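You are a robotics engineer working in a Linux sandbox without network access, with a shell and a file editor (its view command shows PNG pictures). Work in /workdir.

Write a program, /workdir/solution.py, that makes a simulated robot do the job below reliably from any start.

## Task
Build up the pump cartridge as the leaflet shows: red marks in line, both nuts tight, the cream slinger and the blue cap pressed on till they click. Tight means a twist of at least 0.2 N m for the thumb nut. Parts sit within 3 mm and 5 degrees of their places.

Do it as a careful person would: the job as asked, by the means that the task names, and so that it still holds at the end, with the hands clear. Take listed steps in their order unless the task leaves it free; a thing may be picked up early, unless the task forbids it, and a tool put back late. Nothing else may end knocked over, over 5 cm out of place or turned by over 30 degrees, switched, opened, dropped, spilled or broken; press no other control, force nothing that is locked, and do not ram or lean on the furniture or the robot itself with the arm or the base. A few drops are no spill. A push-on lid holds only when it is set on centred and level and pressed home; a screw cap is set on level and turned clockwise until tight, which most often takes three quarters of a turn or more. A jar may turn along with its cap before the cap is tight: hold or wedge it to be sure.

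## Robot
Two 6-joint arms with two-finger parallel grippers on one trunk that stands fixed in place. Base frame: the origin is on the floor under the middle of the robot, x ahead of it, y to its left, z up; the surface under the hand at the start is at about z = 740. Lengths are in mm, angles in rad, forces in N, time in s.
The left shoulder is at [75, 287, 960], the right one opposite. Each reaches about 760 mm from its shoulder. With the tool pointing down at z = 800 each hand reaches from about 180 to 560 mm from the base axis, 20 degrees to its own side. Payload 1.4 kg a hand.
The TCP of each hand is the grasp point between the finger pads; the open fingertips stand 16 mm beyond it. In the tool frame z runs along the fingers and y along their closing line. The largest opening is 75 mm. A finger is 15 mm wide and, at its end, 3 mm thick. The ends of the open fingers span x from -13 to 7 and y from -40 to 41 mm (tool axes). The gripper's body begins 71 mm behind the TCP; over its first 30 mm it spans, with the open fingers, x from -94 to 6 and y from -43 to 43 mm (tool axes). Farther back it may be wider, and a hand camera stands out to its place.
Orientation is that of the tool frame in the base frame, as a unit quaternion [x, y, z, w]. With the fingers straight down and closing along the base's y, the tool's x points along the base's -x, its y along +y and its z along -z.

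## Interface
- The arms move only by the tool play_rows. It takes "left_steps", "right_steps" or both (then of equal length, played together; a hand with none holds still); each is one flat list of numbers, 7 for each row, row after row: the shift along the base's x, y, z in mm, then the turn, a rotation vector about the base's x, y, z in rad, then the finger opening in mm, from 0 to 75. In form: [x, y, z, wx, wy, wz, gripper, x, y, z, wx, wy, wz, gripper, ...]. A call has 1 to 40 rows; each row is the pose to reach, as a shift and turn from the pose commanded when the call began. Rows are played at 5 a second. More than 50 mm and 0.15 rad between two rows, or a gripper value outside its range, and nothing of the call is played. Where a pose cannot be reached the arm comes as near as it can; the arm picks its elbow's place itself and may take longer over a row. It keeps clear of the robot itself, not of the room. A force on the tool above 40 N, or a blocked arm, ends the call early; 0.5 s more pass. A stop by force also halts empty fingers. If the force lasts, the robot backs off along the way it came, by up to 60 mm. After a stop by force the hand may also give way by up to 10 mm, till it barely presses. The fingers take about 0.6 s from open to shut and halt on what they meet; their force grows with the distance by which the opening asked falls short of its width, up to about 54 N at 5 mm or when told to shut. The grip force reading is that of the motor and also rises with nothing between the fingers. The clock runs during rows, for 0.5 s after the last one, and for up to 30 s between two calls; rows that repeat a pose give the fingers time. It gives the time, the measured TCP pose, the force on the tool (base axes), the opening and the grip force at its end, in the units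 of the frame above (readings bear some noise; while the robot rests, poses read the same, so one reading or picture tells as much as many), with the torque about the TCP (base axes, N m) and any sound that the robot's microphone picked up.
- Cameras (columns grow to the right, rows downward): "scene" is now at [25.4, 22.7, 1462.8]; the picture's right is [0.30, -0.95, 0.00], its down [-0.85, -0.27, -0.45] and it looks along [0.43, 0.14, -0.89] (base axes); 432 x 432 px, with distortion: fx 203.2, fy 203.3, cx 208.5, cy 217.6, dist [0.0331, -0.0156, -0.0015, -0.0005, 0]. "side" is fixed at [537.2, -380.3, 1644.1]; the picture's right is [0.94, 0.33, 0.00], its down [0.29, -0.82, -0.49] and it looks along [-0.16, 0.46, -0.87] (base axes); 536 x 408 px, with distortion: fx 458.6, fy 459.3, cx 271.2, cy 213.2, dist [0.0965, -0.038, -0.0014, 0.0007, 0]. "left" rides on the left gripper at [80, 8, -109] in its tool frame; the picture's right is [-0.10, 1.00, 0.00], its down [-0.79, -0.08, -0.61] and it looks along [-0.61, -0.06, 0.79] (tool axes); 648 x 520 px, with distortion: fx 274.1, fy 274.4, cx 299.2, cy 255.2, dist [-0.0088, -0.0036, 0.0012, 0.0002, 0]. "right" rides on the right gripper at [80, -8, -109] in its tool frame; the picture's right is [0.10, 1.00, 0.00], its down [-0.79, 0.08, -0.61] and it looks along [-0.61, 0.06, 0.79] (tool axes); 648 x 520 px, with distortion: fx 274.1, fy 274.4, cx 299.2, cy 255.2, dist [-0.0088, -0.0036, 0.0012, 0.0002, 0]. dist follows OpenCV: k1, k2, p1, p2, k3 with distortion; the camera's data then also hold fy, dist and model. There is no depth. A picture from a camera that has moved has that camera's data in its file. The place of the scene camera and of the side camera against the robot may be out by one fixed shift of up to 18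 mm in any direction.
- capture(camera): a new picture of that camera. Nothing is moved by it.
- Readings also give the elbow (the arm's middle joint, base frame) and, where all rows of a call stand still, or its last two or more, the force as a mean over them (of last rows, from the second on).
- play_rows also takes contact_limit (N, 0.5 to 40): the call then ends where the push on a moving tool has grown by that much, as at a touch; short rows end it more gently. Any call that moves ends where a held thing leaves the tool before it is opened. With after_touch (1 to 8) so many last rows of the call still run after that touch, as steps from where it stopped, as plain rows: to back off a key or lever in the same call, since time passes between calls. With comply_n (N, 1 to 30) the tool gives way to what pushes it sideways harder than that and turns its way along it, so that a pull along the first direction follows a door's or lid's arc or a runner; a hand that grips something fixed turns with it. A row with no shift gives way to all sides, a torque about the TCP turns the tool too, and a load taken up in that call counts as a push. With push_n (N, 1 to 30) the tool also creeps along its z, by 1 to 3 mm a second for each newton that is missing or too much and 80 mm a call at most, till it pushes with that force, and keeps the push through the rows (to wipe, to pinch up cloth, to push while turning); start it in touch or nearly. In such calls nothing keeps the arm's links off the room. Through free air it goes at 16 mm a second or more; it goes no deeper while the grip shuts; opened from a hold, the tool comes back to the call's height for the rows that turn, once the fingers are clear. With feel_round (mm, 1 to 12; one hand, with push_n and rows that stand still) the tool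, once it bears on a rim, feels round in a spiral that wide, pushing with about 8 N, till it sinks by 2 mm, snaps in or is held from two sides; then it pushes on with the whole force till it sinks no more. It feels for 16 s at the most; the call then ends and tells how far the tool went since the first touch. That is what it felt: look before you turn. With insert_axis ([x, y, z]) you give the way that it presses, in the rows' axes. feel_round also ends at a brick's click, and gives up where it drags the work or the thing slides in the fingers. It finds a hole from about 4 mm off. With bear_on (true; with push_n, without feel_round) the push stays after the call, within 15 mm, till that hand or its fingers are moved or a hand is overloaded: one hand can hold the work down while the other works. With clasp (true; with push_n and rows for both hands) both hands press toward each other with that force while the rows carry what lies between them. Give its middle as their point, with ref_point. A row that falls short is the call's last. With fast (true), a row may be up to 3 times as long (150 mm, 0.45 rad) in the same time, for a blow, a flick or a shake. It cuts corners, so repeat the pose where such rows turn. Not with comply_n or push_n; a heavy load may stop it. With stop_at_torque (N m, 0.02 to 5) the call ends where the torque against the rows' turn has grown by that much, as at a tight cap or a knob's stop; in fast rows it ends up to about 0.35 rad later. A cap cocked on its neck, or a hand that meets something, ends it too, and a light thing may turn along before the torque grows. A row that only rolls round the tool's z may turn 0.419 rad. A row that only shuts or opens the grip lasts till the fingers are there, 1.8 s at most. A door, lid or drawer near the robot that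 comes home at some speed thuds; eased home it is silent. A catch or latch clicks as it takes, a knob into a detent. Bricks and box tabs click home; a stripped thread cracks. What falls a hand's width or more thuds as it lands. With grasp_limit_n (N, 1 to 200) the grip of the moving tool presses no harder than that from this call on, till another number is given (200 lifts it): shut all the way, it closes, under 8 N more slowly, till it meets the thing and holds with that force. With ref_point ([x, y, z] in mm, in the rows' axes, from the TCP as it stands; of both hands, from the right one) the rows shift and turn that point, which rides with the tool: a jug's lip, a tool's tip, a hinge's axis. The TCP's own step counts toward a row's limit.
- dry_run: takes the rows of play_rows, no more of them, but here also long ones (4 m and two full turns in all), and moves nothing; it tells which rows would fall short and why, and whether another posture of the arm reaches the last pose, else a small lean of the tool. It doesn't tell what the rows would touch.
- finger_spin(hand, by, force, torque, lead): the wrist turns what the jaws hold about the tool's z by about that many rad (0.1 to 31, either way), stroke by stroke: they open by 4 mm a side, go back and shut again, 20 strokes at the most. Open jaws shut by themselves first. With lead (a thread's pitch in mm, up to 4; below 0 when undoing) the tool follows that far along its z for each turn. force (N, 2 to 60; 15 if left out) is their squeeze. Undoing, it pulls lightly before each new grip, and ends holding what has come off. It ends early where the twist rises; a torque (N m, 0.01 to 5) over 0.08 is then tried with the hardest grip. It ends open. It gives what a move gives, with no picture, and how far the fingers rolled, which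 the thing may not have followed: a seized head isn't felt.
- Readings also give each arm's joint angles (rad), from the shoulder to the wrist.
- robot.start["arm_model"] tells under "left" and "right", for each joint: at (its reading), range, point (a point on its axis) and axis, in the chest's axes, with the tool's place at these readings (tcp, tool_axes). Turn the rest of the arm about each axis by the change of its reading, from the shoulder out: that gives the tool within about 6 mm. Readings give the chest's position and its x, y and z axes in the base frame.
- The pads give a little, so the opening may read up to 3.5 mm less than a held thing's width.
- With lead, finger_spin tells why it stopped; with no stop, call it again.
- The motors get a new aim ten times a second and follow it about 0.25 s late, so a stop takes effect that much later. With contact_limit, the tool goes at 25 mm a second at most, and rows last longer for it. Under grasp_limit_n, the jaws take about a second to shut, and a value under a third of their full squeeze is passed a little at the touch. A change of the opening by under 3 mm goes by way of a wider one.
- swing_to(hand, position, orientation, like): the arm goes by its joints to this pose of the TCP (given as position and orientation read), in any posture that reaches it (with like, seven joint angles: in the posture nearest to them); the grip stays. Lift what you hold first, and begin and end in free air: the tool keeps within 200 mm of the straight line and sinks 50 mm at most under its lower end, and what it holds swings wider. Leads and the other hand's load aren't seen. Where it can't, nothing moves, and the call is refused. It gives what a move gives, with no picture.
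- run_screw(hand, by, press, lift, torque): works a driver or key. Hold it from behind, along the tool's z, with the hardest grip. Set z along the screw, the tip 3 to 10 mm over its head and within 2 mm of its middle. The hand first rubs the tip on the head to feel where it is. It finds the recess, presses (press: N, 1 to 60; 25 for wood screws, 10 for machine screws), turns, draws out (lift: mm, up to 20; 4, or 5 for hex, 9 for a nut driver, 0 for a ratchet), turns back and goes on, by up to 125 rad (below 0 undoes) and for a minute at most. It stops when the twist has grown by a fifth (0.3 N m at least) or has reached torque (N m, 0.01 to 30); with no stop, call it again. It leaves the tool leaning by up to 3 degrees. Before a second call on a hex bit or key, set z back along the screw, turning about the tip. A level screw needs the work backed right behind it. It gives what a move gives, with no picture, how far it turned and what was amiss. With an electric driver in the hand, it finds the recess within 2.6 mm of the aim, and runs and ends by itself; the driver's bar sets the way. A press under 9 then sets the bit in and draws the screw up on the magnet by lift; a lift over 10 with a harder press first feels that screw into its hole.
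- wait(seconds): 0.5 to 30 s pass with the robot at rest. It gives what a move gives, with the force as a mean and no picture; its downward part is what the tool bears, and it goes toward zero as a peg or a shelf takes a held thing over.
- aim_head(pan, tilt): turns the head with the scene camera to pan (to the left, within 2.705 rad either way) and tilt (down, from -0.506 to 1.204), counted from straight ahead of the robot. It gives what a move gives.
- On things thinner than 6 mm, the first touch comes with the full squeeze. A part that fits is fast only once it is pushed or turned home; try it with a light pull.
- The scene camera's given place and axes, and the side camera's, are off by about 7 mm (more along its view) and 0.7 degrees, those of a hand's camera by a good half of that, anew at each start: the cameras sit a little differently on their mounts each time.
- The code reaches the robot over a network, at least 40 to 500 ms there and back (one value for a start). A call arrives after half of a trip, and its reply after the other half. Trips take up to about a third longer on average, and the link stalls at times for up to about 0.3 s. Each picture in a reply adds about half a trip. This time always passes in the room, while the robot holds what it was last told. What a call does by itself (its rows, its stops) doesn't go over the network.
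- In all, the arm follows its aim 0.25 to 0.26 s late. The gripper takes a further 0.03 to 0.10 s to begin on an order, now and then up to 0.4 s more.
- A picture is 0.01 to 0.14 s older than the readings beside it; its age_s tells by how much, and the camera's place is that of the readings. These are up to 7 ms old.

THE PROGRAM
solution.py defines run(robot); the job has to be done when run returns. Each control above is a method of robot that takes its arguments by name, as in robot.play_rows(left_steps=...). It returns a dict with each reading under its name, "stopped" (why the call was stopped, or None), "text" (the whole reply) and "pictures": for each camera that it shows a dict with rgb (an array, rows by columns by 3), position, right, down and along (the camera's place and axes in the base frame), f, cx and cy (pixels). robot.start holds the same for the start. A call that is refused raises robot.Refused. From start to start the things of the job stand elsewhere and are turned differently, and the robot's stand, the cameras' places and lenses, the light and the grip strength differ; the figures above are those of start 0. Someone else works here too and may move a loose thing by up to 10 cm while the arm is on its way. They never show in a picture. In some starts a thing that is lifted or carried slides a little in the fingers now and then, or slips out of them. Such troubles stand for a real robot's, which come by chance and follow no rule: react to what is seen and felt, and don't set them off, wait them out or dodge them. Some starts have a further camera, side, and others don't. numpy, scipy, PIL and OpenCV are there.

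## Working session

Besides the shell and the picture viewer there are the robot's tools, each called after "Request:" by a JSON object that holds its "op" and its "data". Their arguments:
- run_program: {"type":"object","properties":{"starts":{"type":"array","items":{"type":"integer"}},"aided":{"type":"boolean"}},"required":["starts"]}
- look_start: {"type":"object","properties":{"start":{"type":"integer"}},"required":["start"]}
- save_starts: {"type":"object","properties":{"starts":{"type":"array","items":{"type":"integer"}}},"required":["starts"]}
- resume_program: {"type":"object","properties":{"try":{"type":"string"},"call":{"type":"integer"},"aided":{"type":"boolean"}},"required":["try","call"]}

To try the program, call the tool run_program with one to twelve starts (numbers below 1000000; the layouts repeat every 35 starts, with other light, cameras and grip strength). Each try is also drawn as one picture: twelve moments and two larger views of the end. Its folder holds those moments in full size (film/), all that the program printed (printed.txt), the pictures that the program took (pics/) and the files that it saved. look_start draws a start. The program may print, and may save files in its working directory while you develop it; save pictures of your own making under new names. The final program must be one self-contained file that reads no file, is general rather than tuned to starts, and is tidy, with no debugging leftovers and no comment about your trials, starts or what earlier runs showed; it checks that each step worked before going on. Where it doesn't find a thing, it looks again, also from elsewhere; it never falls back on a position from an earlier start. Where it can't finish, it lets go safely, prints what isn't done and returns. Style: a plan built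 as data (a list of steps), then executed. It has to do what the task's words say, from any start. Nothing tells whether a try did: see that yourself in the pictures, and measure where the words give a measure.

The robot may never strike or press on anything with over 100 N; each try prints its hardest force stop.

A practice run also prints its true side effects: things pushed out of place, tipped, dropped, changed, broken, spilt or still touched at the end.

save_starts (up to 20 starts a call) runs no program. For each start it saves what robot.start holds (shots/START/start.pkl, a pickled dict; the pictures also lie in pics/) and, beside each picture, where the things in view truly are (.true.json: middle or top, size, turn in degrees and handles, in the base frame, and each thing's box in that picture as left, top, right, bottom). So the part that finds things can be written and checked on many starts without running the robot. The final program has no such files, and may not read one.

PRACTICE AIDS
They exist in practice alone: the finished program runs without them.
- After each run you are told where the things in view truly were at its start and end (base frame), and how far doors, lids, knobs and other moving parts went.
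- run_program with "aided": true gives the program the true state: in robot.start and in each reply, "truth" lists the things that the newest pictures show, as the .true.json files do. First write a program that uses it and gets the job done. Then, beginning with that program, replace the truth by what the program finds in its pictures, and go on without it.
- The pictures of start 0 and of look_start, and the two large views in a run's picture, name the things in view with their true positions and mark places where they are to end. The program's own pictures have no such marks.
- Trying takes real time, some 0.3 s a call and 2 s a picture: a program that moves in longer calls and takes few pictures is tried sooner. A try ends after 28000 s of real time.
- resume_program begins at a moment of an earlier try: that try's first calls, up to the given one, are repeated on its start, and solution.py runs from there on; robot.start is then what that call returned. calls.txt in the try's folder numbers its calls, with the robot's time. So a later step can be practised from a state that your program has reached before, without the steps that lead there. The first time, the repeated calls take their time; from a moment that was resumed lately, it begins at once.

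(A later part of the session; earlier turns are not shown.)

```bash
cd /workdir; cat src/d_vision.py src/e_world.py
```

```text
# ---------------------------------------------------------------- fitting shapes to pictures

LINEAR_LIGHT = ((np.arange(256) / 128) ** 2.2).astype(np.float32)


def sample(image, pixels, interpolation=cv2.INTER_LINEAR):
    return cv2.remap(image, pixels.astype(np.float32), None, interpolation, borderMode=cv2.BORDER_REPLICATE)


class Picture:
    """A picture of a hand's camera. Its pose T and the grippers in it are filled in by the world model."""

    def __init__(self, data):
        self.rgb = np.ascontiguousarray(data["rgb"], np.uint8)
        self.size = np.array(self.rgb.shape[1::-1])
        self.focal = np.array([data["f"], data.get("fy", data["f"])])
        self.middle = np.array([data["cx"], data["cy"]])
        self.distortion = data.get("dist", np.zeros(5))
        self.T, self.grippers, self.arm, self.postures = pose(), [], None, []

    def project(self, points):
        """The pixels of points given in the camera's frame."""
        k1, k2, p1, p2, _ = self.distortion
        x, y = np.moveaxis(np.clip(points[..., :2] / np.maximum(points[..., 2:], 1), -2, 2), -1, 0)
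        r2 = x * x + y * y
        scale = 1 + k1 * r2 + k2 * r2 * r2 + 2 * p1 * y + 2 * p2 * x
        return np.stack([x * scale + p2 * r2, y * scale + p1 * r2], -1) * self.focal + self.middle

    def pixels(self, points):
        return self.project(apply(inv(self.T), points))

    def shows(self, pixels, border=3):
        return np.all((pixels > border) & (pixels < self.size - 1 - border), axis=-1)

    def distance(self, point):
        return norm(self.T[:3, 3] - point)

    def cover(self, bodies, corner=(0, 0), size=None):
        """A mask of the pixels that the bodies (pairs of shape and pose) take up."""
        mask = np.zeros((self.size if size is None else size)[::-1], np.uint8)
        for shape, T in bodies:
            for solid in shape.solids:
                outline = np.round((self.pixels(apply(T, solid.corners)) - corner) * 8).astype(np.int32)
                cv2.fillConvexPoly(mask, cv2.convexHull(outline), 1, shift=3)
        return mask


class View:
    """The piece of a picture round one place, with the bodies that may stand in the way of it."""

    def __init__(self, picture, centre, radius, bodies=()):
        self.picture, self.camera, self.eye = picture, inv(picture.T), picture.T[:3, 3]
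        ball = picture.pixels(centre + 1.1 * radius * unit(np.array(list(product((-1, 0, 1), repeat=3)))))
        self.corner = np.clip(ball.min(0) - 6, 0, picture.size - 12).astype(int)
        self.size = np.clip(ball.max(0) + 6, self.corner + 12, picture.size).astype(int) - self.corner
        self.window = np.s_[self.corner[1]:self.corner[1] + self.size[1], self.corner[0]:self.corner[0] + self.size[0]]
        self.light = cv2.GaussianBlur(LINEAR_LIGHT[picture.rgb[self.window]], (0, 0), 0.6)
        self.grain = {}
        self.screens = []
        way, depth = unit(centre - self.eye), picture.distance(centre)
        for shape, T, grow in [(*body, 1.0) for body in picture.grippers] + [(*body, -0.2) for body in bodies]:
            for solid in shape.solids:
                offset = apply(T, solid.centre) - self.eye
                if norm(np.cross(offset, way)) < solid.radius + radius and offset @ way < depth + solid.radius + radius:
                    self.screens.append((solid, inv(T), grow))

    def direction(self, blur):
        """For each pixel, how clearly an edge runs through it and which way (as a doubled angle)."""
        if blur not in self.grain:
            image = cv2.GaussianBlur(self.picture.rgb[self.window].astype(np.float32), (0, 0), blur)
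            gradient = (cv2.Sobel(image, -1, 1, 0) + 1j * cv2.Sobel(image, -1, 0, 1)) / 8
            self.grain[blur] = (gradient ** 2).sum(2) / ((np.abs(gradient) ** 2).sum(2) + 16 / blur)
        return self.grain[blur]

    def outline(self, shape, T):
        """The shape's visible edge points: pixel, normal, length in pixels, group, and motion with the pose."""
        C = self.camera @ T
        edges = shape.edges(inv(C)[:3, 3])
        edges = edges[self.picture.shows(self.picture.project(apply(C, edges[:, :3])))]
        for solid, frame, grow in self.screens:
            edges = edges[~solid.hides(apply(frame @ T, edges[:, :3]), apply(frame, self.eye), grow)]
        points = apply(C, edges[:, :3])
        pixels = self.picture.project(points)
        piece = self.picture.project(points + edges[:, 3:6] @ C[:3, :3].T) - pixels
        normal = unit(np.c_[-piece[:, 1], piece[:, 0]])
        slope = np.c_[normal * self.picture.focal, -(normal * (pixels - self.picture.middle)).sum(1)]
        slope = slope / np.maximum(points[:, 2:], 1) @ C[:3, :3]
        return (pixels - self.corner, normal, norm(piece, axis=1), edges[:, 6].astype(int),
                np.c_[slope, np.cross(edges[:, :3], slope)])

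    def slide(self, shape, T, reach):
        """The shift in pixels (up to reach) at which the outline lies best on edges, and the length that does."""
        pixels, normal, length, _, _ = self.outline(shape, T)
        if len(pixels) == 0:
            return np.zeros(2), 0.0, 0.0
        stride, skip = 1 + int(reach / 12), 1 + len(pixels) // 150
        steps = np.arange(-int(reach / stride), int(reach / stride) + 1) * stride
        shifts = np.array([shift for shift in product(steps, steps) if np.hypot(*shift) <= reach + 0.5])
        at = np.clip(np.round(pixels[::skip]).astype(int) + shifts[:, None], 0, self.size - 1)
        wanted = (length * (normal @ (1, -1j)) ** 2)[::skip] * skip
        agreed = (self.direction(0.6 + 0.5 * stride)[at[..., 1], at[..., 0]] * wanted).real.sum(1)
        return shifts[agreed.argmax()], agreed.max(), length.sum()

    def steps(self, pixels, normal, reach):
        """Where the picture changes most steeply along each normal, and how clearly that is an edge (0 to 1)."""
        s = np.arange(-reach - 1, reach + 1.01, 0.5)
        line = pixels[:, None] + normal[:, None] * s[:, None]
        aside = 0.6 * np.c_[normal[:, 1], -normal[:, 0]][:, None]
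        one, other = (sample(self.light, line + sign * aside, cv2.INTER_CUBIC) for sign in (1, -1))
        profile = (one + other) / 2
        slope = norm(profile[:, 2:] - profile[:, :-2], axis=2)
        before, here, after = slope[:, :-2], slope[:, 1:-1], slope[:, 2:]
        peak = (here >= before) & (here > after)
        place = s[2:-2] + 0.25 * peak * (before - after) / np.minimum(before - 2 * here + after, -1e-9)
        across = np.maximum(here ** 2 - ((one - other)[:, 2:-2] ** 2).sum(2), 0)
        across *= peak * 58 ** 2 / np.maximum(profile[:, 2:-2].mean(2), 0.01) ** 1.1
        return place, across / (across + 50) * (across > 5)


@dataclass
class Fit:
    T: np.ndarray
    information: np.ndarray
    matched: float
    seen: float
    holes: float = 0.0  # above zero as far as the holes are there, below zero as far as they are missing

    @property
    def quality(self):
        return self.matched / max(self.seen, 1)


def align(shape, start, prior, views, reach, play=0.1, T=None):
    """Fit a shape's edges to the views, from about `reach` pixels off. Each view may be out by `play` pixels."""
    T = start if T is None else T
    first = 6 + 2 * len(views)
    stiffness = np.diag(np.r_[np.zeros(6), np.full(2 * len(views), play ** -2), shape.soft ** -2])
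    stiffness[:6, :6] = np.linalg.inv(prior)
    d = np.zeros(len(stiffness))
    if play > 1:
        d[6:first] = np.concatenate([view.slide(shape, T, 3 * play)[0] for view in views])
    for reach in [r for r in (12, 8, 5, 3) if r < 1.5 * reach] + [2, 2]:
        rows = []
        for k, view in enumerate(views):
            pixels, normal, length, group, motion = view.outline(shape, T)
            if len(pixels):
                J, own = np.zeros((len(pixels), len(d))), slice(6 + 2 * k, 8 + 2 * k)
                J[:, :6], J[:, own] = motion, normal
                J[np.arange(len(J)), first + group] = norm(motion[:, :3], axis=1)
                place, strength = view.steps(pixels + d[own], normal, reach)
                rows.append((J, length, place + (normal @ d[own])[:, None], strength, group % 4 == HOLE))
        if not rows:
            return Fit(start, np.zeros((6, 6)), 0, 0)
        J, length, place, strength, hole = map(np.concatenate, zip(*rows))
        d[:6] = 0
        pull = stiffness[:, :6] @ untwist(inv(start) @ T)
        for width in reach * np.array([0.6, 0.4, 0.3]):
            trust = strength / (1 + ((place - (J @ d)[:, None]) / width) ** 2) ** 2
            best = np.arange(len(J)), trust.argmax(1)
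            weight = trust[best] * np.minimum(length / 3, 1) / (0.7 * width) ** 2
            H = J.T @ (J * weight[:, None])
            d = np.linalg.solve(H + stiffness, J.T @ (weight * place[best]) - pull)
        T = T @ twist(d[:6])
    information = H[:6, :6] - H[:6, 6:] @ np.linalg.solve((H + stiffness)[6:, 6:], H[6:, :6])
    return Fit(T, information, trust[best] @ length, length.sum(), (trust[best] - 0.35) @ (length * hole))


def nudged(shape, T, prior, views, shifts):
    """The likeliest change of the pose that shifts the shape's middle by so many pixels in each view."""
    steps = np.r_[np.zeros((1, 3)), np.eye(3), np.cross(np.eye(3), shape.centre)] * 0.01
    points = apply(T, shape.centre + steps)
    J = np.vstack([(pixels[1:] - pixels[0]).T * 100 for pixels in (view.picture.pixels(points) for view in views)])
    return T @ twist(prior @ J.T @ np.linalg.solve(J @ prior @ J.T + np.eye(len(J)) / 2, np.concatenate(shifts)))


# ---------------------------------------------------------------- what is known of the arms and the things

class Frame:
    """Something with a pose in a parent's frame, whose six unknowns the world model keeps track of."""

    def __init__(self, world, T, covariance, parent=None):
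        self.world, self.local, self.parent = world, T, parent
        self.columns = world.enrol(self, covariance)

    @property
    def T(self):
        return self.local if self.parent is None else self.parent.T @ self.local

    def motion(self):
        """How the pose moves, in its own axes, with each unknown of the world model."""
        if self.parent is None:
            J = np.zeros((6, len(self.world.P)))
        else:
            J = adjoint(inv(self.local)) @ self.parent.motion()
        J[:, self.columns] += np.eye(6)
        return J

    def correct(self, d):
        self.local = self.local @ twist(d)

    def loosen(self, covariance):
        self.world.P[self.columns, self.columns] += covariance

    def reset(self, local, covariance, parent=None):
        self.local, self.parent = local, parent
        self.world.P[self.columns] = self.world.P[:, self.columns] = 0
        self.loosen(covariance)

    def reframe(self, change):
        """Lay the frame's axes differently, with no change in what is known."""
        A, P = adjoint(inv(change)), self.world.P
        P[self.columns] = A @ P[self.columns]
        P[:, self.columns] = P[:, self.columns] @ A.T
        self.local = self.local @ change

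    def attach(self, parent):
        """From now on ride with another parent (None: the room)."""
        local, J, P = self.T, self.motion(), self.world.P
        if parent is not None:
            local = inv(parent.T) @ local
            J = J - adjoint(inv(local)) @ parent.motion()
        P[self.columns] = J @ P
        P[:, self.columns] = P @ J.T
        self.local, self.parent = local, parent


class Thing(Frame):
    def __init__(self, world, kind, T, covariance):
        super().__init__(world, T, covariance)
        self.kind, self.shape, self.merit, self.fitted = kind, kind.shape, 0.0, False

    @property
    def centre(self):
        return apply(self.T, self.shape.centre)

    @property
    def body(self):
        return self.shape, self.T


class Arm:
    """Where an arm's tool truly is, from its readings and the errors of its joints as far as they are learnt."""

    BASE, OFFSET, GAIN, FLEX, SLACK = (slice(k, k + 6) for k in range(0, 30, 6))
    PLAY = np.array([0.12, 0.12, 0.12, 0.2, 0.2, 0.3]) * DEG

    def __init__(self, world, name):
        self.world, self.name = world, name
        self.chain = Chain(1 if name == "left" else -1)
        self.usual_weight = self.chain.weight(MID_POSTURE)
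        self.errors = np.zeros(30)
        self.errors[self.FLEX] = 0.006
        doubt = np.r_[np.repeat([4, 0.01], 3), np.repeat([0.02, 0.035], 3), np.repeat([0.01, 0.004], 6), self.PLAY]
        self.columns = world.enrol(self, np.diag(doubt ** 2))
        self.camera = Frame(world, self.chain.mount, scatter((3, 2, 4), 0.3), self)
        self.q, self.opening, self.held = MID_POSTURE, WIDEST, None
        self.force, self.torque = np.zeros(3), np.zeros(3)

    @property
    def base(self):
        return pose(self.chain.points[0]) @ twist(self.errors[self.BASE]) @ pose(-self.chain.points[0])

    @property
    def T(self):
        return self.forward(self.q)

    @property
    def body(self):
        return gripper(round(self.opening, 1)), self.T

    def weight(self, q):
        return self.chain.weight(q, self.held) - self.usual_weight

    def error(self, q):
        e = self.errors
        return e[self.OFFSET] + e[self.GAIN] * (q - MID_POSTURE) + e[self.FLEX] * self.weight(q) + e[self.SLACK]

    def forward(self, q):
        return self.base @ self.chain.forward(q + self.error(q))

    def inverse(self, T):
        q = true = self.chain.inverse(inv(self.base) @ T)
        for _ in range(3):
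            q = true - self.error(q)
        return q

    def motion(self):
        T, base = self.T, self.base
        joints = np.kron(np.eye(2), T[:3, :3].T @ base[:3, :3]) @ self.chain.jacobian(self.q + self.error(self.q))
        J = np.zeros((6, len(self.world.P)))
        J[:, self.columns] = np.hstack([adjoint(inv(T) @ base @ pose(self.chain.points[0])), joints,
                                        joints * (self.q - MID_POSTURE), joints * self.weight(self.q), joints])
        return J

    def correct(self, d):
        self.errors += d

    def slacken(self, keep):
        """Forget all but a share of what is known of the joints' play."""
        P, slack = self.world.P, np.r_[self.columns][self.SLACK]
        self.errors[self.SLACK] *= keep
        P[slack] *= keep
        P[:, slack] *= keep
        P[slack, slack] += (1 - keep ** 2) * self.PLAY ** 2

    def moved(self, q, opening):
        if norm(q - self.q) > 0.0015:
            self.slacken(0.9 * np.exp(-norm(q - self.q) / 0.5))
        self.q, self.opening = q, opening


class World:
    """A Kalman filter over the errors of both arms and the poses of all things found."""

    def __init__(self, robot):
        self.robot, self.P, self.owners, self.things = robot, np.zeros((0, 0)), [], []
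        self.arms = self.left, self.right = Hand(self, "left"), Hand(self, "right")
        self.doubt = self.P.copy()
        self.wall, self.bench, self.lost, self.clicks = flat(0, -425, 0), None, [], 0

    def enrol(self, owner, covariance):
        columns = slice(len(self.P), len(self.P) + len(covariance))
        self.P = np.pad(self.P, (0, len(covariance)))
        self.P[columns, columns] = covariance
        self.owners.append(owner)
        return columns

    def add(self, kind, T, covariance):
        self.things.append(Thing(self, kind, T, covariance))
        return self.things[-1]

    def lose(self, thing):
        """Note that a thing has to be looked for again."""
        self.lost.append((thing.kind, thing.centre))
        if thing.kind is not STAND:
            self.things.remove(thing)

    @property
    def stand(self):
        return self.things[0]

    @property
    def holder(self):
        """The arm that holds something, if any."""
        return next((arm for arm in self.arms if arm.held), None)

    def all(self, kind):
        return [thing for thing in self.things if thing.kind is kind]

    def other(self, arm):
        return self.right if arm is self.left else self.left

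    def bodies(self, *without):
        return [thing.body for thing in self.things if thing not in without]

    def obstacles(self, *without):
        """The room, and all things that no hand holds."""
        return self.bodies(self.left.held, self.right.held, *without) + [(WALL, self.wall), (BASE_PLATE, pose())]

    def learn(self, J, pull, gain):
        spread = self.P @ J.T
        self.P -= spread @ gain @ spread.T
        self.P = (self.P + self.P.T) / 2
        for owner in self.owners:
            owner.correct(spread[owner.columns] @ pull)

    def measure(self, J, surprise, noise):
        """Take in that the quantities which move as J says are larger than thought by `surprise`."""
        gain = np.linalg.inv(J @ self.P @ J.T + np.diag(np.square(noise)))
        self.learn(J, gain @ surprise, gain)

    def rest(self, thing, height):
        """Take in that a thing stands level with its foot at this height."""
        T = thing.T
        J = np.kron(np.eye(2), T[:3, :3]) @ thing.motion()
        lean = np.cross(T[:3, 2] * np.sign(T[2, 2]), Z)
        self.measure(J[2:5], np.r_[height - T[2, 3], lean[:2]], (0.15, 0.001, 0.001))

    def place(self, picture, arm):
        picture.T, picture.grippers = arm.camera.T, [arm.body, self.other(arm).body]

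    def sight(self, picture, arm, frame, shape, least=0.45):
        """Find a shape where the picture should show it and, if it is there, learn from that."""
        self.place(picture, arm)
        T = frame.T
        J = frame.motion() - adjoint(inv(T) @ picture.T) @ arm.camera.motion()
        prior = J @ self.P @ J.T + scatter(0.08, 0.08)
        doubt = np.sqrt(np.trace(prior[:3, :3]) + shape.radius ** 2 * np.trace(prior[3:, 3:]))
        view = View(picture, apply(T, shape.centre), shape.radius + 2 * doubt, self.bodies(frame))
        if frame is arm:
            view.screens = [screen for screen in view.screens if screen[2] < 0]
        motion = view.outline(shape, T)[4]
        if len(motion) < 8:
            return Fit(T, np.zeros((6, 6)), 0, 0)
        reach = 2.5 * np.sqrt(np.percentile(((motion @ prior) * motion).sum(1), 80))
        guesses = [T]
        if reach > 3:
            turns = (0,) if reach < 15 else (0, -4, 4, -8, 8)
            guesses += [nudged(shape, turned, prior, [view], [view.slide(shape, turned, min(reach, 70))[0]])
                        for turned in T @ turn(Z, np.array(turns) * DEG)]
        fit = max((align(shape, T, prior, [view], min(reach, 3 + reach / 5), T=guess) for guess in guesses),
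                  key=lambda fit: fit.matched)
        d = untwist(inv(T) @ fit.T)
        pull = np.linalg.solve(prior, d)
        if d @ pull > 40:
            fit.matched = 0
        if fit.quality >= least:
            self.learn(J, pull, np.linalg.solve(np.eye(6) + fit.information @ prior, fit.information))
            self.place(picture, arm)
        return fit
```

```bash
cd /workdir; cat src/f_find.py src/g_clear.py
```

```text
# ---------------------------------------------------------------- finding things

CELL = 2.5
GRID = np.stack(np.meshgrid(np.arange(140, 960, CELL), np.arange(-640, 880, CELL), [TABLE], indexing="ij"), -1)[:, :, 0]


def widened(mask, by):
    return cv2.dilate(mask.astype(np.uint8), cv2.getStructuringElement(cv2.MORPH_ELLIPSE, (2 * by + 1,) * 2))


@lru_cache(24)
def tint(picture):
    """Each pixel's colour against that of the wood, which takes out the light and the camera's cast."""
    light = np.log(cv2.GaussianBlur(picture.rgb.astype(np.float32), (0, 0), 0.7) + 8)
    hue = light[..., :2] - light[..., 1:]
    warm = hue[::4, ::4][(hue[::4, ::4].sum(2) > 0.36) & (light[::4, ::4, 1] > 4)]
    hue -= np.median(warm, 0) if len(warm) > 500 else (0.21, 0.35)
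    wood = (norm(hue, axis=2) < 0.09).astype(np.float32) + 1e-4
    ground = cv2.blur(light[..., 1] * wood, (61, 61)) / cv2.blur(wood, (61, 61))
    return np.clip(np.dstack([hue, light[..., 1] - ground]) * 64, -127, 127).round().astype(np.int8)


def likeness(tints, colour):
    return np.exp(-0.5 * (((tints / np.float32(64) - np.float32(colour[0])) / np.float32(colour[1])) ** 2).sum(-1))


def from_above(pictures, height, value, bodies=(), unseen=0.0):
    """The mean of value(tints) over the pictures for each cell of the grid, at this height over the table."""
    total, weights = 0.02 * unseen, 0.02
    for picture in pictures:
        coarse = GRID[::4, ::4] + (1.5 * CELL, 1.5 * CELL, height)
        spread = np.dstack([picture.pixels(coarse), (300 / norm(coarse - picture.T[:3, 3], axis=2)) ** 3])
        spread = cv2.resize(spread.astype(np.float32), GRID.shape[1::-1])
        clear = np.float32(1) - (widened(picture.cover(picture.grippers), 8) | widened(picture.cover(bodies), 3))
        seen = cv2.remap(np.dstack([value(tint(picture)) * clear, clear]), spread[..., :2], None, cv2.INTER_LINEAR)
        total, weights = total + seen[..., 0] * spread[..., 2], weights + seen[..., 1] * spread[..., 2]
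    return total / weights


def bench_outline(pictures):
    """The cells of the grid that lie on the wooden bench."""
    wood = from_above(pictures, 0, lambda tints: likeness(tints, WOOD)) > 0.55
    _, labels, stats, _ = cv2.connectedComponentsWithStats(1 - widened(~wood, 4))
    largest = labels == 1 + stats[1:, cv2.CC_STAT_AREA].argmax()
    hull = cv2.convexHull(cv2.findNonZero(largest.astype(np.uint8)))
    return widened(cv2.fillConvexPoly(np.zeros(wood.shape, np.uint8), hull, 1), 4)


def pale_wood(tints):
    """Above zero on the trays' wood, below zero on the bench's."""
    return np.clip(tints @ np.float32([-0.4, 0.15, 0.05]), -1, 1) * likeness(tints, WOOD)


def spots(kind, pictures, bodies, area):
    """Patches of the kind's colour and size within an area, the clearest first, as poses of their middles."""
    length, width = (26, 26) if kind in ROTORS else np.maximum(kind.size[:2], 11)
    band = 15 if length > 50 else 8
    half = int((np.hypot(length, width) / 2 + band) / CELL) + 2
    cells = np.dstack(np.mgrid[-half:half + 1, -half:half + 1]) * CELL
    yaws = np.arange(-np.pi / 2, np.pi / 2, 12 / length) if length > 50 else [0]
    best, where = np.zeros(GRID.shape[:2]), np.zeros(GRID.shape[:2] + (2,))
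    for height in (13,) if length > 120 else (9, 22, 35):
        value = pale_wood if kind.colour is WOOD else lambda tints: likeness(tints, kind.colour)
        seen = from_above(pictures, height, value, bodies)
        for yaw in yaws:
            outside = (np.abs(cells @ turn(Z, yaw)[:2, :2]) - (length / 2, width / 2)).max(2)
            inner, outer = (outside < 0) & (outside > -30), (outside > 0) & (outside < band)
            score = cv2.filter2D(seen, -1, np.float32(inner / inner.sum() - outer / outer.sum())) * area
            where[score > best] = height, yaw
            best = np.maximum(best, score)
    while best.max() > 0.03:
        cell = np.unravel_index(best.argmax(), best.shape)
        yield flat(*GRID[cell][:2], TABLE + where[cell][0], where[cell][1])
        best[norm(GRID - GRID[cell], axis=2) < min(width + 5, 55)] = 0


def attitudes(kind, upright):
    """The ways a thing may stand, or else lean on an edge or lie fallen over."""
    if kind in (LEAFLET, PARTS_TRAY, PLATE_TRAY, STAND):
        return turn(Z, angles(1 if kind is LEAFLET else 2))
    if kind in PLATES:
        tilts, spins = [(16, 8)], np.add.outer(angles(2), (-0.25, 0, 0.25)).ravel()
    else:
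        tilts = [(30, 10), (60, 12), (90, 20)] + [(120, 16), (150, 8), (180, 1)] * (not kind.reversible)
        spins = [0] if kind.alike == ROUND else angles(16)[:8:1 if upright else 2]
    return [turn(Z, way) @ turn(Y, tilt * DEG) @ turn(Z, spin - way * (tilt < 45))
            for tilt, count in ([(0, 1)] if upright else tilts) for way in angles(count) for spin in spins]


def best_views(pictures, centre, radius, bodies, count):
    """Near views of a place from directions that differ."""
    ring = centre + np.c_[circle(min(radius, 60)), np.zeros(len(circle(min(radius, 60))))][::4]
    worth = {}
    for picture in pictures:
        free = picture.shows(picture.pixels(ring), 8)
        for shape, T in picture.grippers:
            free &= ~shape.hides(apply(inv(T), ring), apply(inv(T), picture.T[:3, 3]), 2)
        if free.mean() > 0.5:
            worth[picture] = free.mean() ** 2 / picture.distance(centre)
    views = []
    while worth and len(views) < count:
        views.append(View(max(worth, key=worth.get), centre, radius, bodies))
        way = unit(centre - views[-1].eye)
        worth = {p: w * min(0.4 + norm(unit(centre - p.T[:3, 3]) - way), 1) for p, w in worth.items()
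                 if p is not views[-1].picture}
    return views


def gap_below(shape, T, bodies):
    """How far a shape floats above the table and the other bodies (below zero: sinks into them)."""
    points = apply(T, shape.cloud)
    return min(points[:, 2].min() - TABLE, *[other.distance(apply(inv(B), points), 20).min() for other, B in bodies], 20)


def floor_under(points, bodies):
    """The height of the table, or of the highest level body, under each point."""
    floor = np.full(len(points), TABLE)
    for shape, T in bodies:
        local = apply(inv(T), points)
        for solid in shape.solids * int(tilt_of(T) < 0.1):
            local[:, 2] = solid.centre[2]
            floor = np.maximum(floor, np.where(solid.distance(local) < 0, T[2, 3] + solid.z1, 0))
    return floor


def near(bodies, centre, radius):
    return [(shape, T) for shape, T in bodies if norm(apply(T, shape.centre) - centre) < radius + shape.radius]


def redness(kind, T, pictures):
    """How much red the pictures show where a plate at T has its mark, in square pixels; below zero for none."""
    mark = apply(T, [[x, -30, z] for x in (-2, 0, 2) for z in np.array([0.3, 0.5, 0.7]) * kind.size[2]])
    total = 0.0
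    for picture in pictures:
        eye, pixels = picture.T[:3, 3], picture.pixels(mark)
        hidden = any(shape.hides(apply(inv(G), mark), apply(inv(G), eye), 3).any() for shape, G in picture.grippers)
        if picture.shows(pixels).all() and not hidden:
            red = sample(cv2.dilate(np.float32(tint(picture)[..., 0]), np.ones((3, 3))), pixels[None])
            area = max(unit(mark[4] - eye) @ T[:3, 1] - 0.15, 0) * 8 * kind.size[2]
            total += (np.clip(red / 20, 0, 1).mean() - 0.4) * area * (picture.focal[0] / picture.distance(mark[4])) ** 2
    return total


def mark_evidence(kind, T, pictures):
    """Above zero where a plate's red mark is on the side where T has it, below zero where it is on the other."""
    return redness(kind, T, pictures) - redness(kind, T @ turn(Z, np.pi), pictures)


@dataclass
class Finding:
    merit: float = -1.0
    kind: Kind = None
    T: np.ndarray = None


def recognise(guesses, prior, pictures, bodies, loose=True):
    """Which of the guesses (pairs of kind and pose) the pictures bear out best."""
    centre = np.mean([apply(T, kind.shape.centre) for kind, T in guesses], 0)
    radius, off = max(kind.shape.radius for kind, _ in guesses), 1.6 * np.sqrt(prior[0, 0])
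    known = [body for body in bodies if body[0] not in (PLATE_TRAY.shape, PARTS_TRAY.shape)]
    views = best_views(pictures, centre, 1.1 * radius + off + 4, known if loose else bodies, 4)
    if not views:
        return Finding()
    reach = [off * view.picture.focal[0] / view.picture.distance(centre) for view in views]
    coloured = [likeness(tint(view.picture)[view.window], guesses[0][0].colour)
                * (1 - widened(view.picture.cover(known * loose + view.picture.grippers, view.corner, view.size), 2))
                for view in views]

    def explained(shape, T):
        inside = sum((widened(view.picture.cover([(shape, T)], view.corner, view.size), 1) * colour).sum()
                     for view, colour in zip(views, coloured))
        return (inside + 1) / (sum(colour.sum() for colour in coloured) + 3)

    def rough(kind, T):
        shifts, agreed, seen = zip(*[view.slide(kind.shape, T, far) for view, far in zip(views[:2], reach)])
        moved = nudged(kind.shape, T, prior, views[:2], shifts)
        return sum(agreed) / (sum(seen) + 10) + 0.3 * explained(kind.shape, moved), T, moved

    findings = []
    for kind in dict.fromkeys(kind for kind, _ in guesses):
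        for _, T, moved in sorted((rough(*guess) for guess in guesses if guess[0] is kind), key=lambda r: -r[0])[:6]:
            fit = align(kind.shape, T, prior, views, 3 + radius / 25, max(1.3 * np.mean(reach) / off, 1.5), moved)
            merit = fit.matched / (fit.seen + 10)
            if loose and radius < 80:
                merit += 0.3 * (explained(kind.shape, fit.T) - 1)
                merit -= 0.03 * max(abs(gap_below(kind.shape, fit.T, near(bodies, centre, radius))) - 3, 0)
            details = fit.holes / (fit.seen + 10) * radius / 25
            if kind in MARKED:
                details += 0.04 * np.tanh(mark_evidence(kind, fit.T, pictures) / 20)
            findings.append((merit + details, Finding(merit, kind, fit.T)))
    return max(findings, key=lambda entry: entry[0])[1]


def identify(kinds, spot, pictures, bodies, off=6.0):
    """Which of some kinds of one colour lies at about this spot, and how."""
    def resting(kind, attitude):
        T = spot @ attitude @ pose(-kind.shape.centre)
        corners = apply(T, kind.shape.corners)
        floor = floor_under(corners, supports)
        levels = np.unique(np.r_[floor, floor_under(apply(spot, np.c_[circle(12), np.zeros(20)]), supports)].round())
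        return [raised(T, (np.minimum(floor, level) - corners[:, 2]).max()) for level in levels]

    def best(upright, lean):
        guesses = [(kind, T) for kind in kinds for attitude in attitudes(kind, upright) for T in resting(kind, attitude)]
        prior = scatter((off, off, 1 if upright else off), (lean, lean, 12), pose(kinds[0].shape.centre))
        return recognise(guesses, prior, pictures, bodies)

    small = kinds[0].size[0] < 120
    supports = near(bodies, spot[:3, 3], 60) * int(small)
    standing = best(True, 0.7)
    standing.merit += 0.06
    if standing.merit > (0.7 if kinds[0] in PLATES else 0.58) or not small:
        return standing
    return max(standing, best(False, 12), key=lambda finding: finding.merit)


# ---------------------------------------------------------------- keeping clear

RANDOM = np.random.default_rng(0)
RAISED_POSTURE = np.array([0, -0.5, 1.5, 1.3, 1.57, 0])
CUTS = np.array(FINGER)[::-1].T

# Balls as x, y, z, radius, and the share of the opening by which they move along y.
HAND_CORNERS = np.array([(*corner, -1 if corner[2] == TIP else 1, side / 2) for side in (1, -1)
                         for solid in finger(side, 0) for corner in solid.high]
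                        + [(*corner, 3, 0) for corner in GRIPPER_BODY[0].corners]
                        + [(x, y, z, 1, 0) for x, z in CAMERA_BOX for y in (-21, 0, 21)]
                        + [(88, y, -120, 13, 0) for y in (-9, 9)] + [(x, 0, -120, 13, 0) for x in (10, 35, 60)]
                        + [(-44, 0, -130, 45, 0)])
HAND_BALLS = np.array([(x, side * y, z, radius, side * share) for side in (1, -1) for x, y, z, radius, share in (
    (-2, 1.5, 8, 11, 0.5), (-9, 4, -11, 21, 0.5), (-22, 9, -37, 31, 0.5), (-60, 12, -58, 32, 0.5),
    (-18, 16, -80, 38, 0), (-68, 16, -80, 38, 0))] + [(88, 0, -120, 29, 0), (38, 0, -118, 28, 0), (-44, 0, -128, 44, 0)])
COLUMNS = np.array([(60, y, z, 62) for y in (300, -300) for z in (880, 950)] + [(0, 0, z, 55) for z in range(900, 1500, 80)])


def spread(balls, opening):
    """The middles of the balls for an opening, or for each of many."""
    return balls[:, :3] + np.multiply.outer(np.multiply.outer(opening, balls[:, 4]), Y)


def box_distance(*outside):
    outside = np.stack(np.broadcast_arrays(*outside))
    return np.sqrt((np.maximum(outside, 0) ** 2).sum(0)) + np.minimum(outside.max(0), 0)


def hand_distance(points, shut, wide):
    """How far points in the tool's frame are from a hand whose fingers move between two openings."""
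    x, y, z = points[..., 0], np.abs(points[..., 1]), points[..., 2]
    back, inside, outside = (np.interp(z, CUTS[0], CUTS[k]) for k in (1, 3, 4))
    fingers = box_distance(np.maximum(0.76 * (back - x), x - 7),
                           np.maximum(shut / 2 + inside - y, y - wide / 2 - outside), np.maximum(z - TIP, -70 - z))
    return np.minimum(fingers, np.maximum.reduce([np.abs(x + 43) - 54, y - 46, np.abs(z + 127) - 66]))


def hand_gap(tools, shut, wide, bodies, most=5.0, floor=TABLE):
    """The least gap, counted up to `most`, between the hand at each of the poses and the table or the bodies."""
    shut, wide = (np.broadcast_to(opening, len(tools)) for opening in (shut, wide))
    corners = apply(tools, spread(HAND_CORNERS, wide))
    gap = (corners[..., 2] - floor - HAND_CORNERS[:, 3]).min(1, initial=most)
    for shape, T in bodies:
        balls = apply(inv(T) @ tools, spread(HAND_BALLS, wide))
        rough = shape.hull.distance(balls.reshape(-1, 3)).reshape(balls.shape[:2]) - HAND_BALLS[:, 3]
        close = np.flatnonzero((rough.min(1) < most + 8) & (gap > -2))
        for some in np.split(close, range(100, len(close), 100)) if len(close) else ():
            faces = shape.distance(apply(inv(T), corners[some]), 50) - HAND_CORNERS[:, 3]
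            edges = hand_distance(apply(inv(tools[some]) @ T, shape.cloud), shut[some, None], wide[some, None])
            gap[some] = np.minimum.reduce([gap[some], faces.min(1), edges.min(1)])
    return gap


def link_balls(arm, q):
    """Balls round the upper arm (three), the forearm (three) and the wrist (two), for each posture."""
    p = np.moveaxis(arm.chain.frames(q)[1], -2, 0)
    middles = [p[k] + share * (p[k + 1] - p[k]) for k, share in
               ((1, 0.35), (1, 0.68), (1, 1), (2, 0.25), (2, 0.5), (2, 0.75), (3, 0), (3, 1))]
    return np.stack(middles, -2), np.array([45, 45, 65, 70, 62, 55, 58, 58])


def hand_balls(arm, q, opening):
    balls = HAND_BALLS
    if arm.held:
        size, centre = arm.held.kind.size, arm.held.shape.centre
        counts = np.ceil(size / 27).astype(int)
        middles = centre + ((np.array(list(np.ndindex(*counts))) + 0.5) / counts - 0.5) * size
        balls = np.r_[balls, [(*middle, norm(size / counts) / 2, 0) for middle in apply(arm.held.local, middles)]]
    return apply(arm.forward(q), spread(balls, opening)), balls[:, 3]


def ball_gap(one, other):
    """The least gap between two sets of balls, for each posture."""
    gaps = norm(one[0][..., :, None, :] - other[0][..., None, :, :], axis=-1) - one[1][:, None] - other[1]
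    return gaps.min((-1, -2))


def body_gap(balls, bodies):
    """The least gap between balls and the table or the hulls of bodies, for each posture."""
    points = balls[0].reshape(-1, 3)
    distance = np.min([points[:, 2] - TABLE] + [shape.hull.distance(apply(inv(T), points)) for shape, T in bodies], 0)
    return (distance.reshape(balls[0].shape[:-1]) - balls[1]).min(-1)


def arm_gap(arm, q, opening):
    """How far the arm's links keep from the room, and its hand from the robot's trunk and its own arm."""
    links, sizes = link_balls(arm, q)
    tools = arm.chain.forward(q)
    hand = apply(tools, spread(HAND_CORNERS, opening)), HAND_CORNERS[:, 3]
    return np.minimum.reduce([
        body_gap((links[..., 1:, :], sizes[1:]), arm.world.obstacles()),
        body_gap((hand[0] + 50 * Z, hand[1] + 5), [(BASE_PLATE, flat(0, 0, 50))]),
        ball_gap(hand, (COLUMNS[:, :3], COLUMNS[:, 3] + 8)),
        ball_gap((links[..., 3:, :], sizes[3:]), (COLUMNS[:, :3], COLUMNS[:, 3])),
        ball_gap(hand, (links[..., :5, :], sizes[:5])),
        ball_gap((links, sizes), (COLUMNS[4:, :3], COLUMNS[4:, 3]))])


def mutual_gap(arm, q, other, p, hands=True):
    """How far one arm at q keeps from the other at p; the hands may be left to a finer test."""
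    links, far_links = link_balls(arm, q), link_balls(other, p)
    hand, far_hand = hand_balls(arm, q, arm.opening), hand_balls(other, p, other.opening)
    gaps = [ball_gap(links, far_links) - 35, ball_gap(links, far_hand) - 20, ball_gap(hand, far_links) - 20]
    return np.minimum.reduce(gaps + [ball_gap(hand, far_hand)] * hands)


def free_gap(arm, q, opening):
    """How much air there is round the whole arm and what it holds."""
    other = arm.world.other(arm)
    return np.minimum.reduce([arm_gap(arm, q, opening) + 12, mutual_gap(arm, q, other, other.q),
                              body_gap(hand_balls(arm, q, opening), arm.world.obstacles())])


def rest_posture(arm):
    return arm.chain.inverse(flat(300, arm.chain.side * 285, 960) @ DOWN)


def route(arm, start, goal, opening):
    """Postures that lead from one posture to another through free air, or None."""
    def ways_out(q):
        T = arm.forward(q)
        inward = unit((arm.chain.points[0] - T[:3, 3]) * (1, 1, 0))
        return arm.inverse(np.array([raised(T, 50), shifted(T, 110 * Z + 30 * inward), T @ pose(-70 * Z),
                                     shifted(T, 110 * Z + 50 * X), shifted(T, 50 * Z + 110 * inward)]))

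    def is_free(q):
        wanted = np.min([least - 3 + 30 * norm(q - end, axis=1) for end, least in ends], axis=0, initial=22)
        return free_gap(arm, q, opening) > wanted

    ends = [(q, free_gap(arm, q, opening)) for q in (start, goal)]
    rest, halfway = rest_posture(arm), (start + goal) / 2
    shares = RANDOM.uniform(0, 1, (14, 6)) ** (2, 0.4, 0.4, 1, 1, 2)
    stops = np.vstack([ways_out(start), ways_out(goal), rest, halfway + shares * (rest - (0, 0.1, 0.2, 0.2, 0, 0) - halfway)])
    for count in (0, 200):
        more = RANDOM.choice([start, goal, RAISED_POSTURE], count) + RANDOM.normal(0, 1, (count, 6)) * RANDOM.uniform(0.1, 0.5, (count, 1))
        stops = np.r_[stops, more][arm.chain.room(np.r_[stops, more]) > 0]
        nodes = np.vstack([start, goal, stops[is_free(stops)]])
        lengths, open_legs = cdist(nodes, nodes) + 0.2, set()
        for _ in range(400):
            before, path = dijkstra(lengths, indices=1, return_predecessors=True)[1], [0]
            if before[0] < 0:
                break
            while path[-1] != 1:
                path.append(before[path[-1]])
            for a, b in pairwise(path):
                if (a, b) not in open_legs and not is_free(np.linspace(nodes[a], nodes[b], 1 + int(14 * lengths[a, b]))).all():
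                    lengths[a, b] = lengths[b, a] = 0
                    break
                open_legs.add((a, b))
            else:
                return nodes[path]
    return None


def viewpoints(arm, points, elevation, taken=(), shun=(), floor=TABLE):
    """Postures from which the arm's camera has a near and open view of some points, the best first.

    The view should rise at about `elevation` degrees and differ from the eyes taken so far. The hand stays above
    `floor`, and the arm keeps clear of the other one in each of the postures to shun.
    """
    world, count, target, mount = arm.world, 4000, np.mean(points, 0), arm.chain.mount
    other = world.other(arm)
    yaw, pitch, roll = RANDOM.uniform((-150, -55, -45), (150, 100, 45), (count, 3)).T * DEG
    distance = 120 + 260 * RANDOM.uniform(0, 1, count) ** 2 + 1.5 * norm(points - target, axis=1).max()
    rays = unit(RANDOM.uniform((-0.75, -0.8, 1), (0.75, 0.1, 1), (count, 3))) @ mount[:3, :3].T
    turns = turn(Z, yaw) @ turn(Y, -pitch) @ turn(X, roll) @ DOWN
    tools = pose(target) @ turns @ pose(-mount[:3, 3] - distance[:, None] * rays)
    q, back = arm.inverse(tools), -(turns[:, :3, :3] @ rays[..., None])[..., 0]
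    cost = distance / 70 + 2 * np.abs(np.arcsin(back[:, 2]) - elevation * DEG) + 0.3 * norm(q - arm.q, axis=1)
    for eye in taken:
        cost += 3 * np.maximum(back @ unit(eye - target) - 0.3, 0)
    seen = apply(inv(tools @ mount), points)
    framed = np.all(np.abs(seen[..., :2]) < (1, 0.86) * seen[..., 2:], axis=(1, 2))
    some = np.flatnonzero((arm.chain.room(q) > 0.08) & framed & (tools[:, 2, 3] > floor + TIP))
    some = some[np.argsort(cost[some])]
    covered = gripper(round(arm.opening)).hides(apply(inv(tools[some]), points).reshape(-1, 3), mount[:3, 3], 4)
    some = some[~covered.reshape(len(some), len(points)).any(1)]
    some = some[free_gap(arm, q[some], arm.opening) > 18]
    for posture in shun:
        some = some[mutual_gap(arm, q[some], other, posture) > 18]
    some = some[:30]
    screens = [other.body] + [body for body in near(world.bodies(other.held), target, 80) if body[0].radius > 50]
    for k in some:
        eye = target + distance[k] * back[k]
        hidden = [shape.hides(apply(inv(T), points), apply(inv(T), eye), -1) for shape, T in screens]
        cost[k] += 4 * np.any(hidden, axis=0).mean()
    return q[some[np.argsort(cost[some])]]
```

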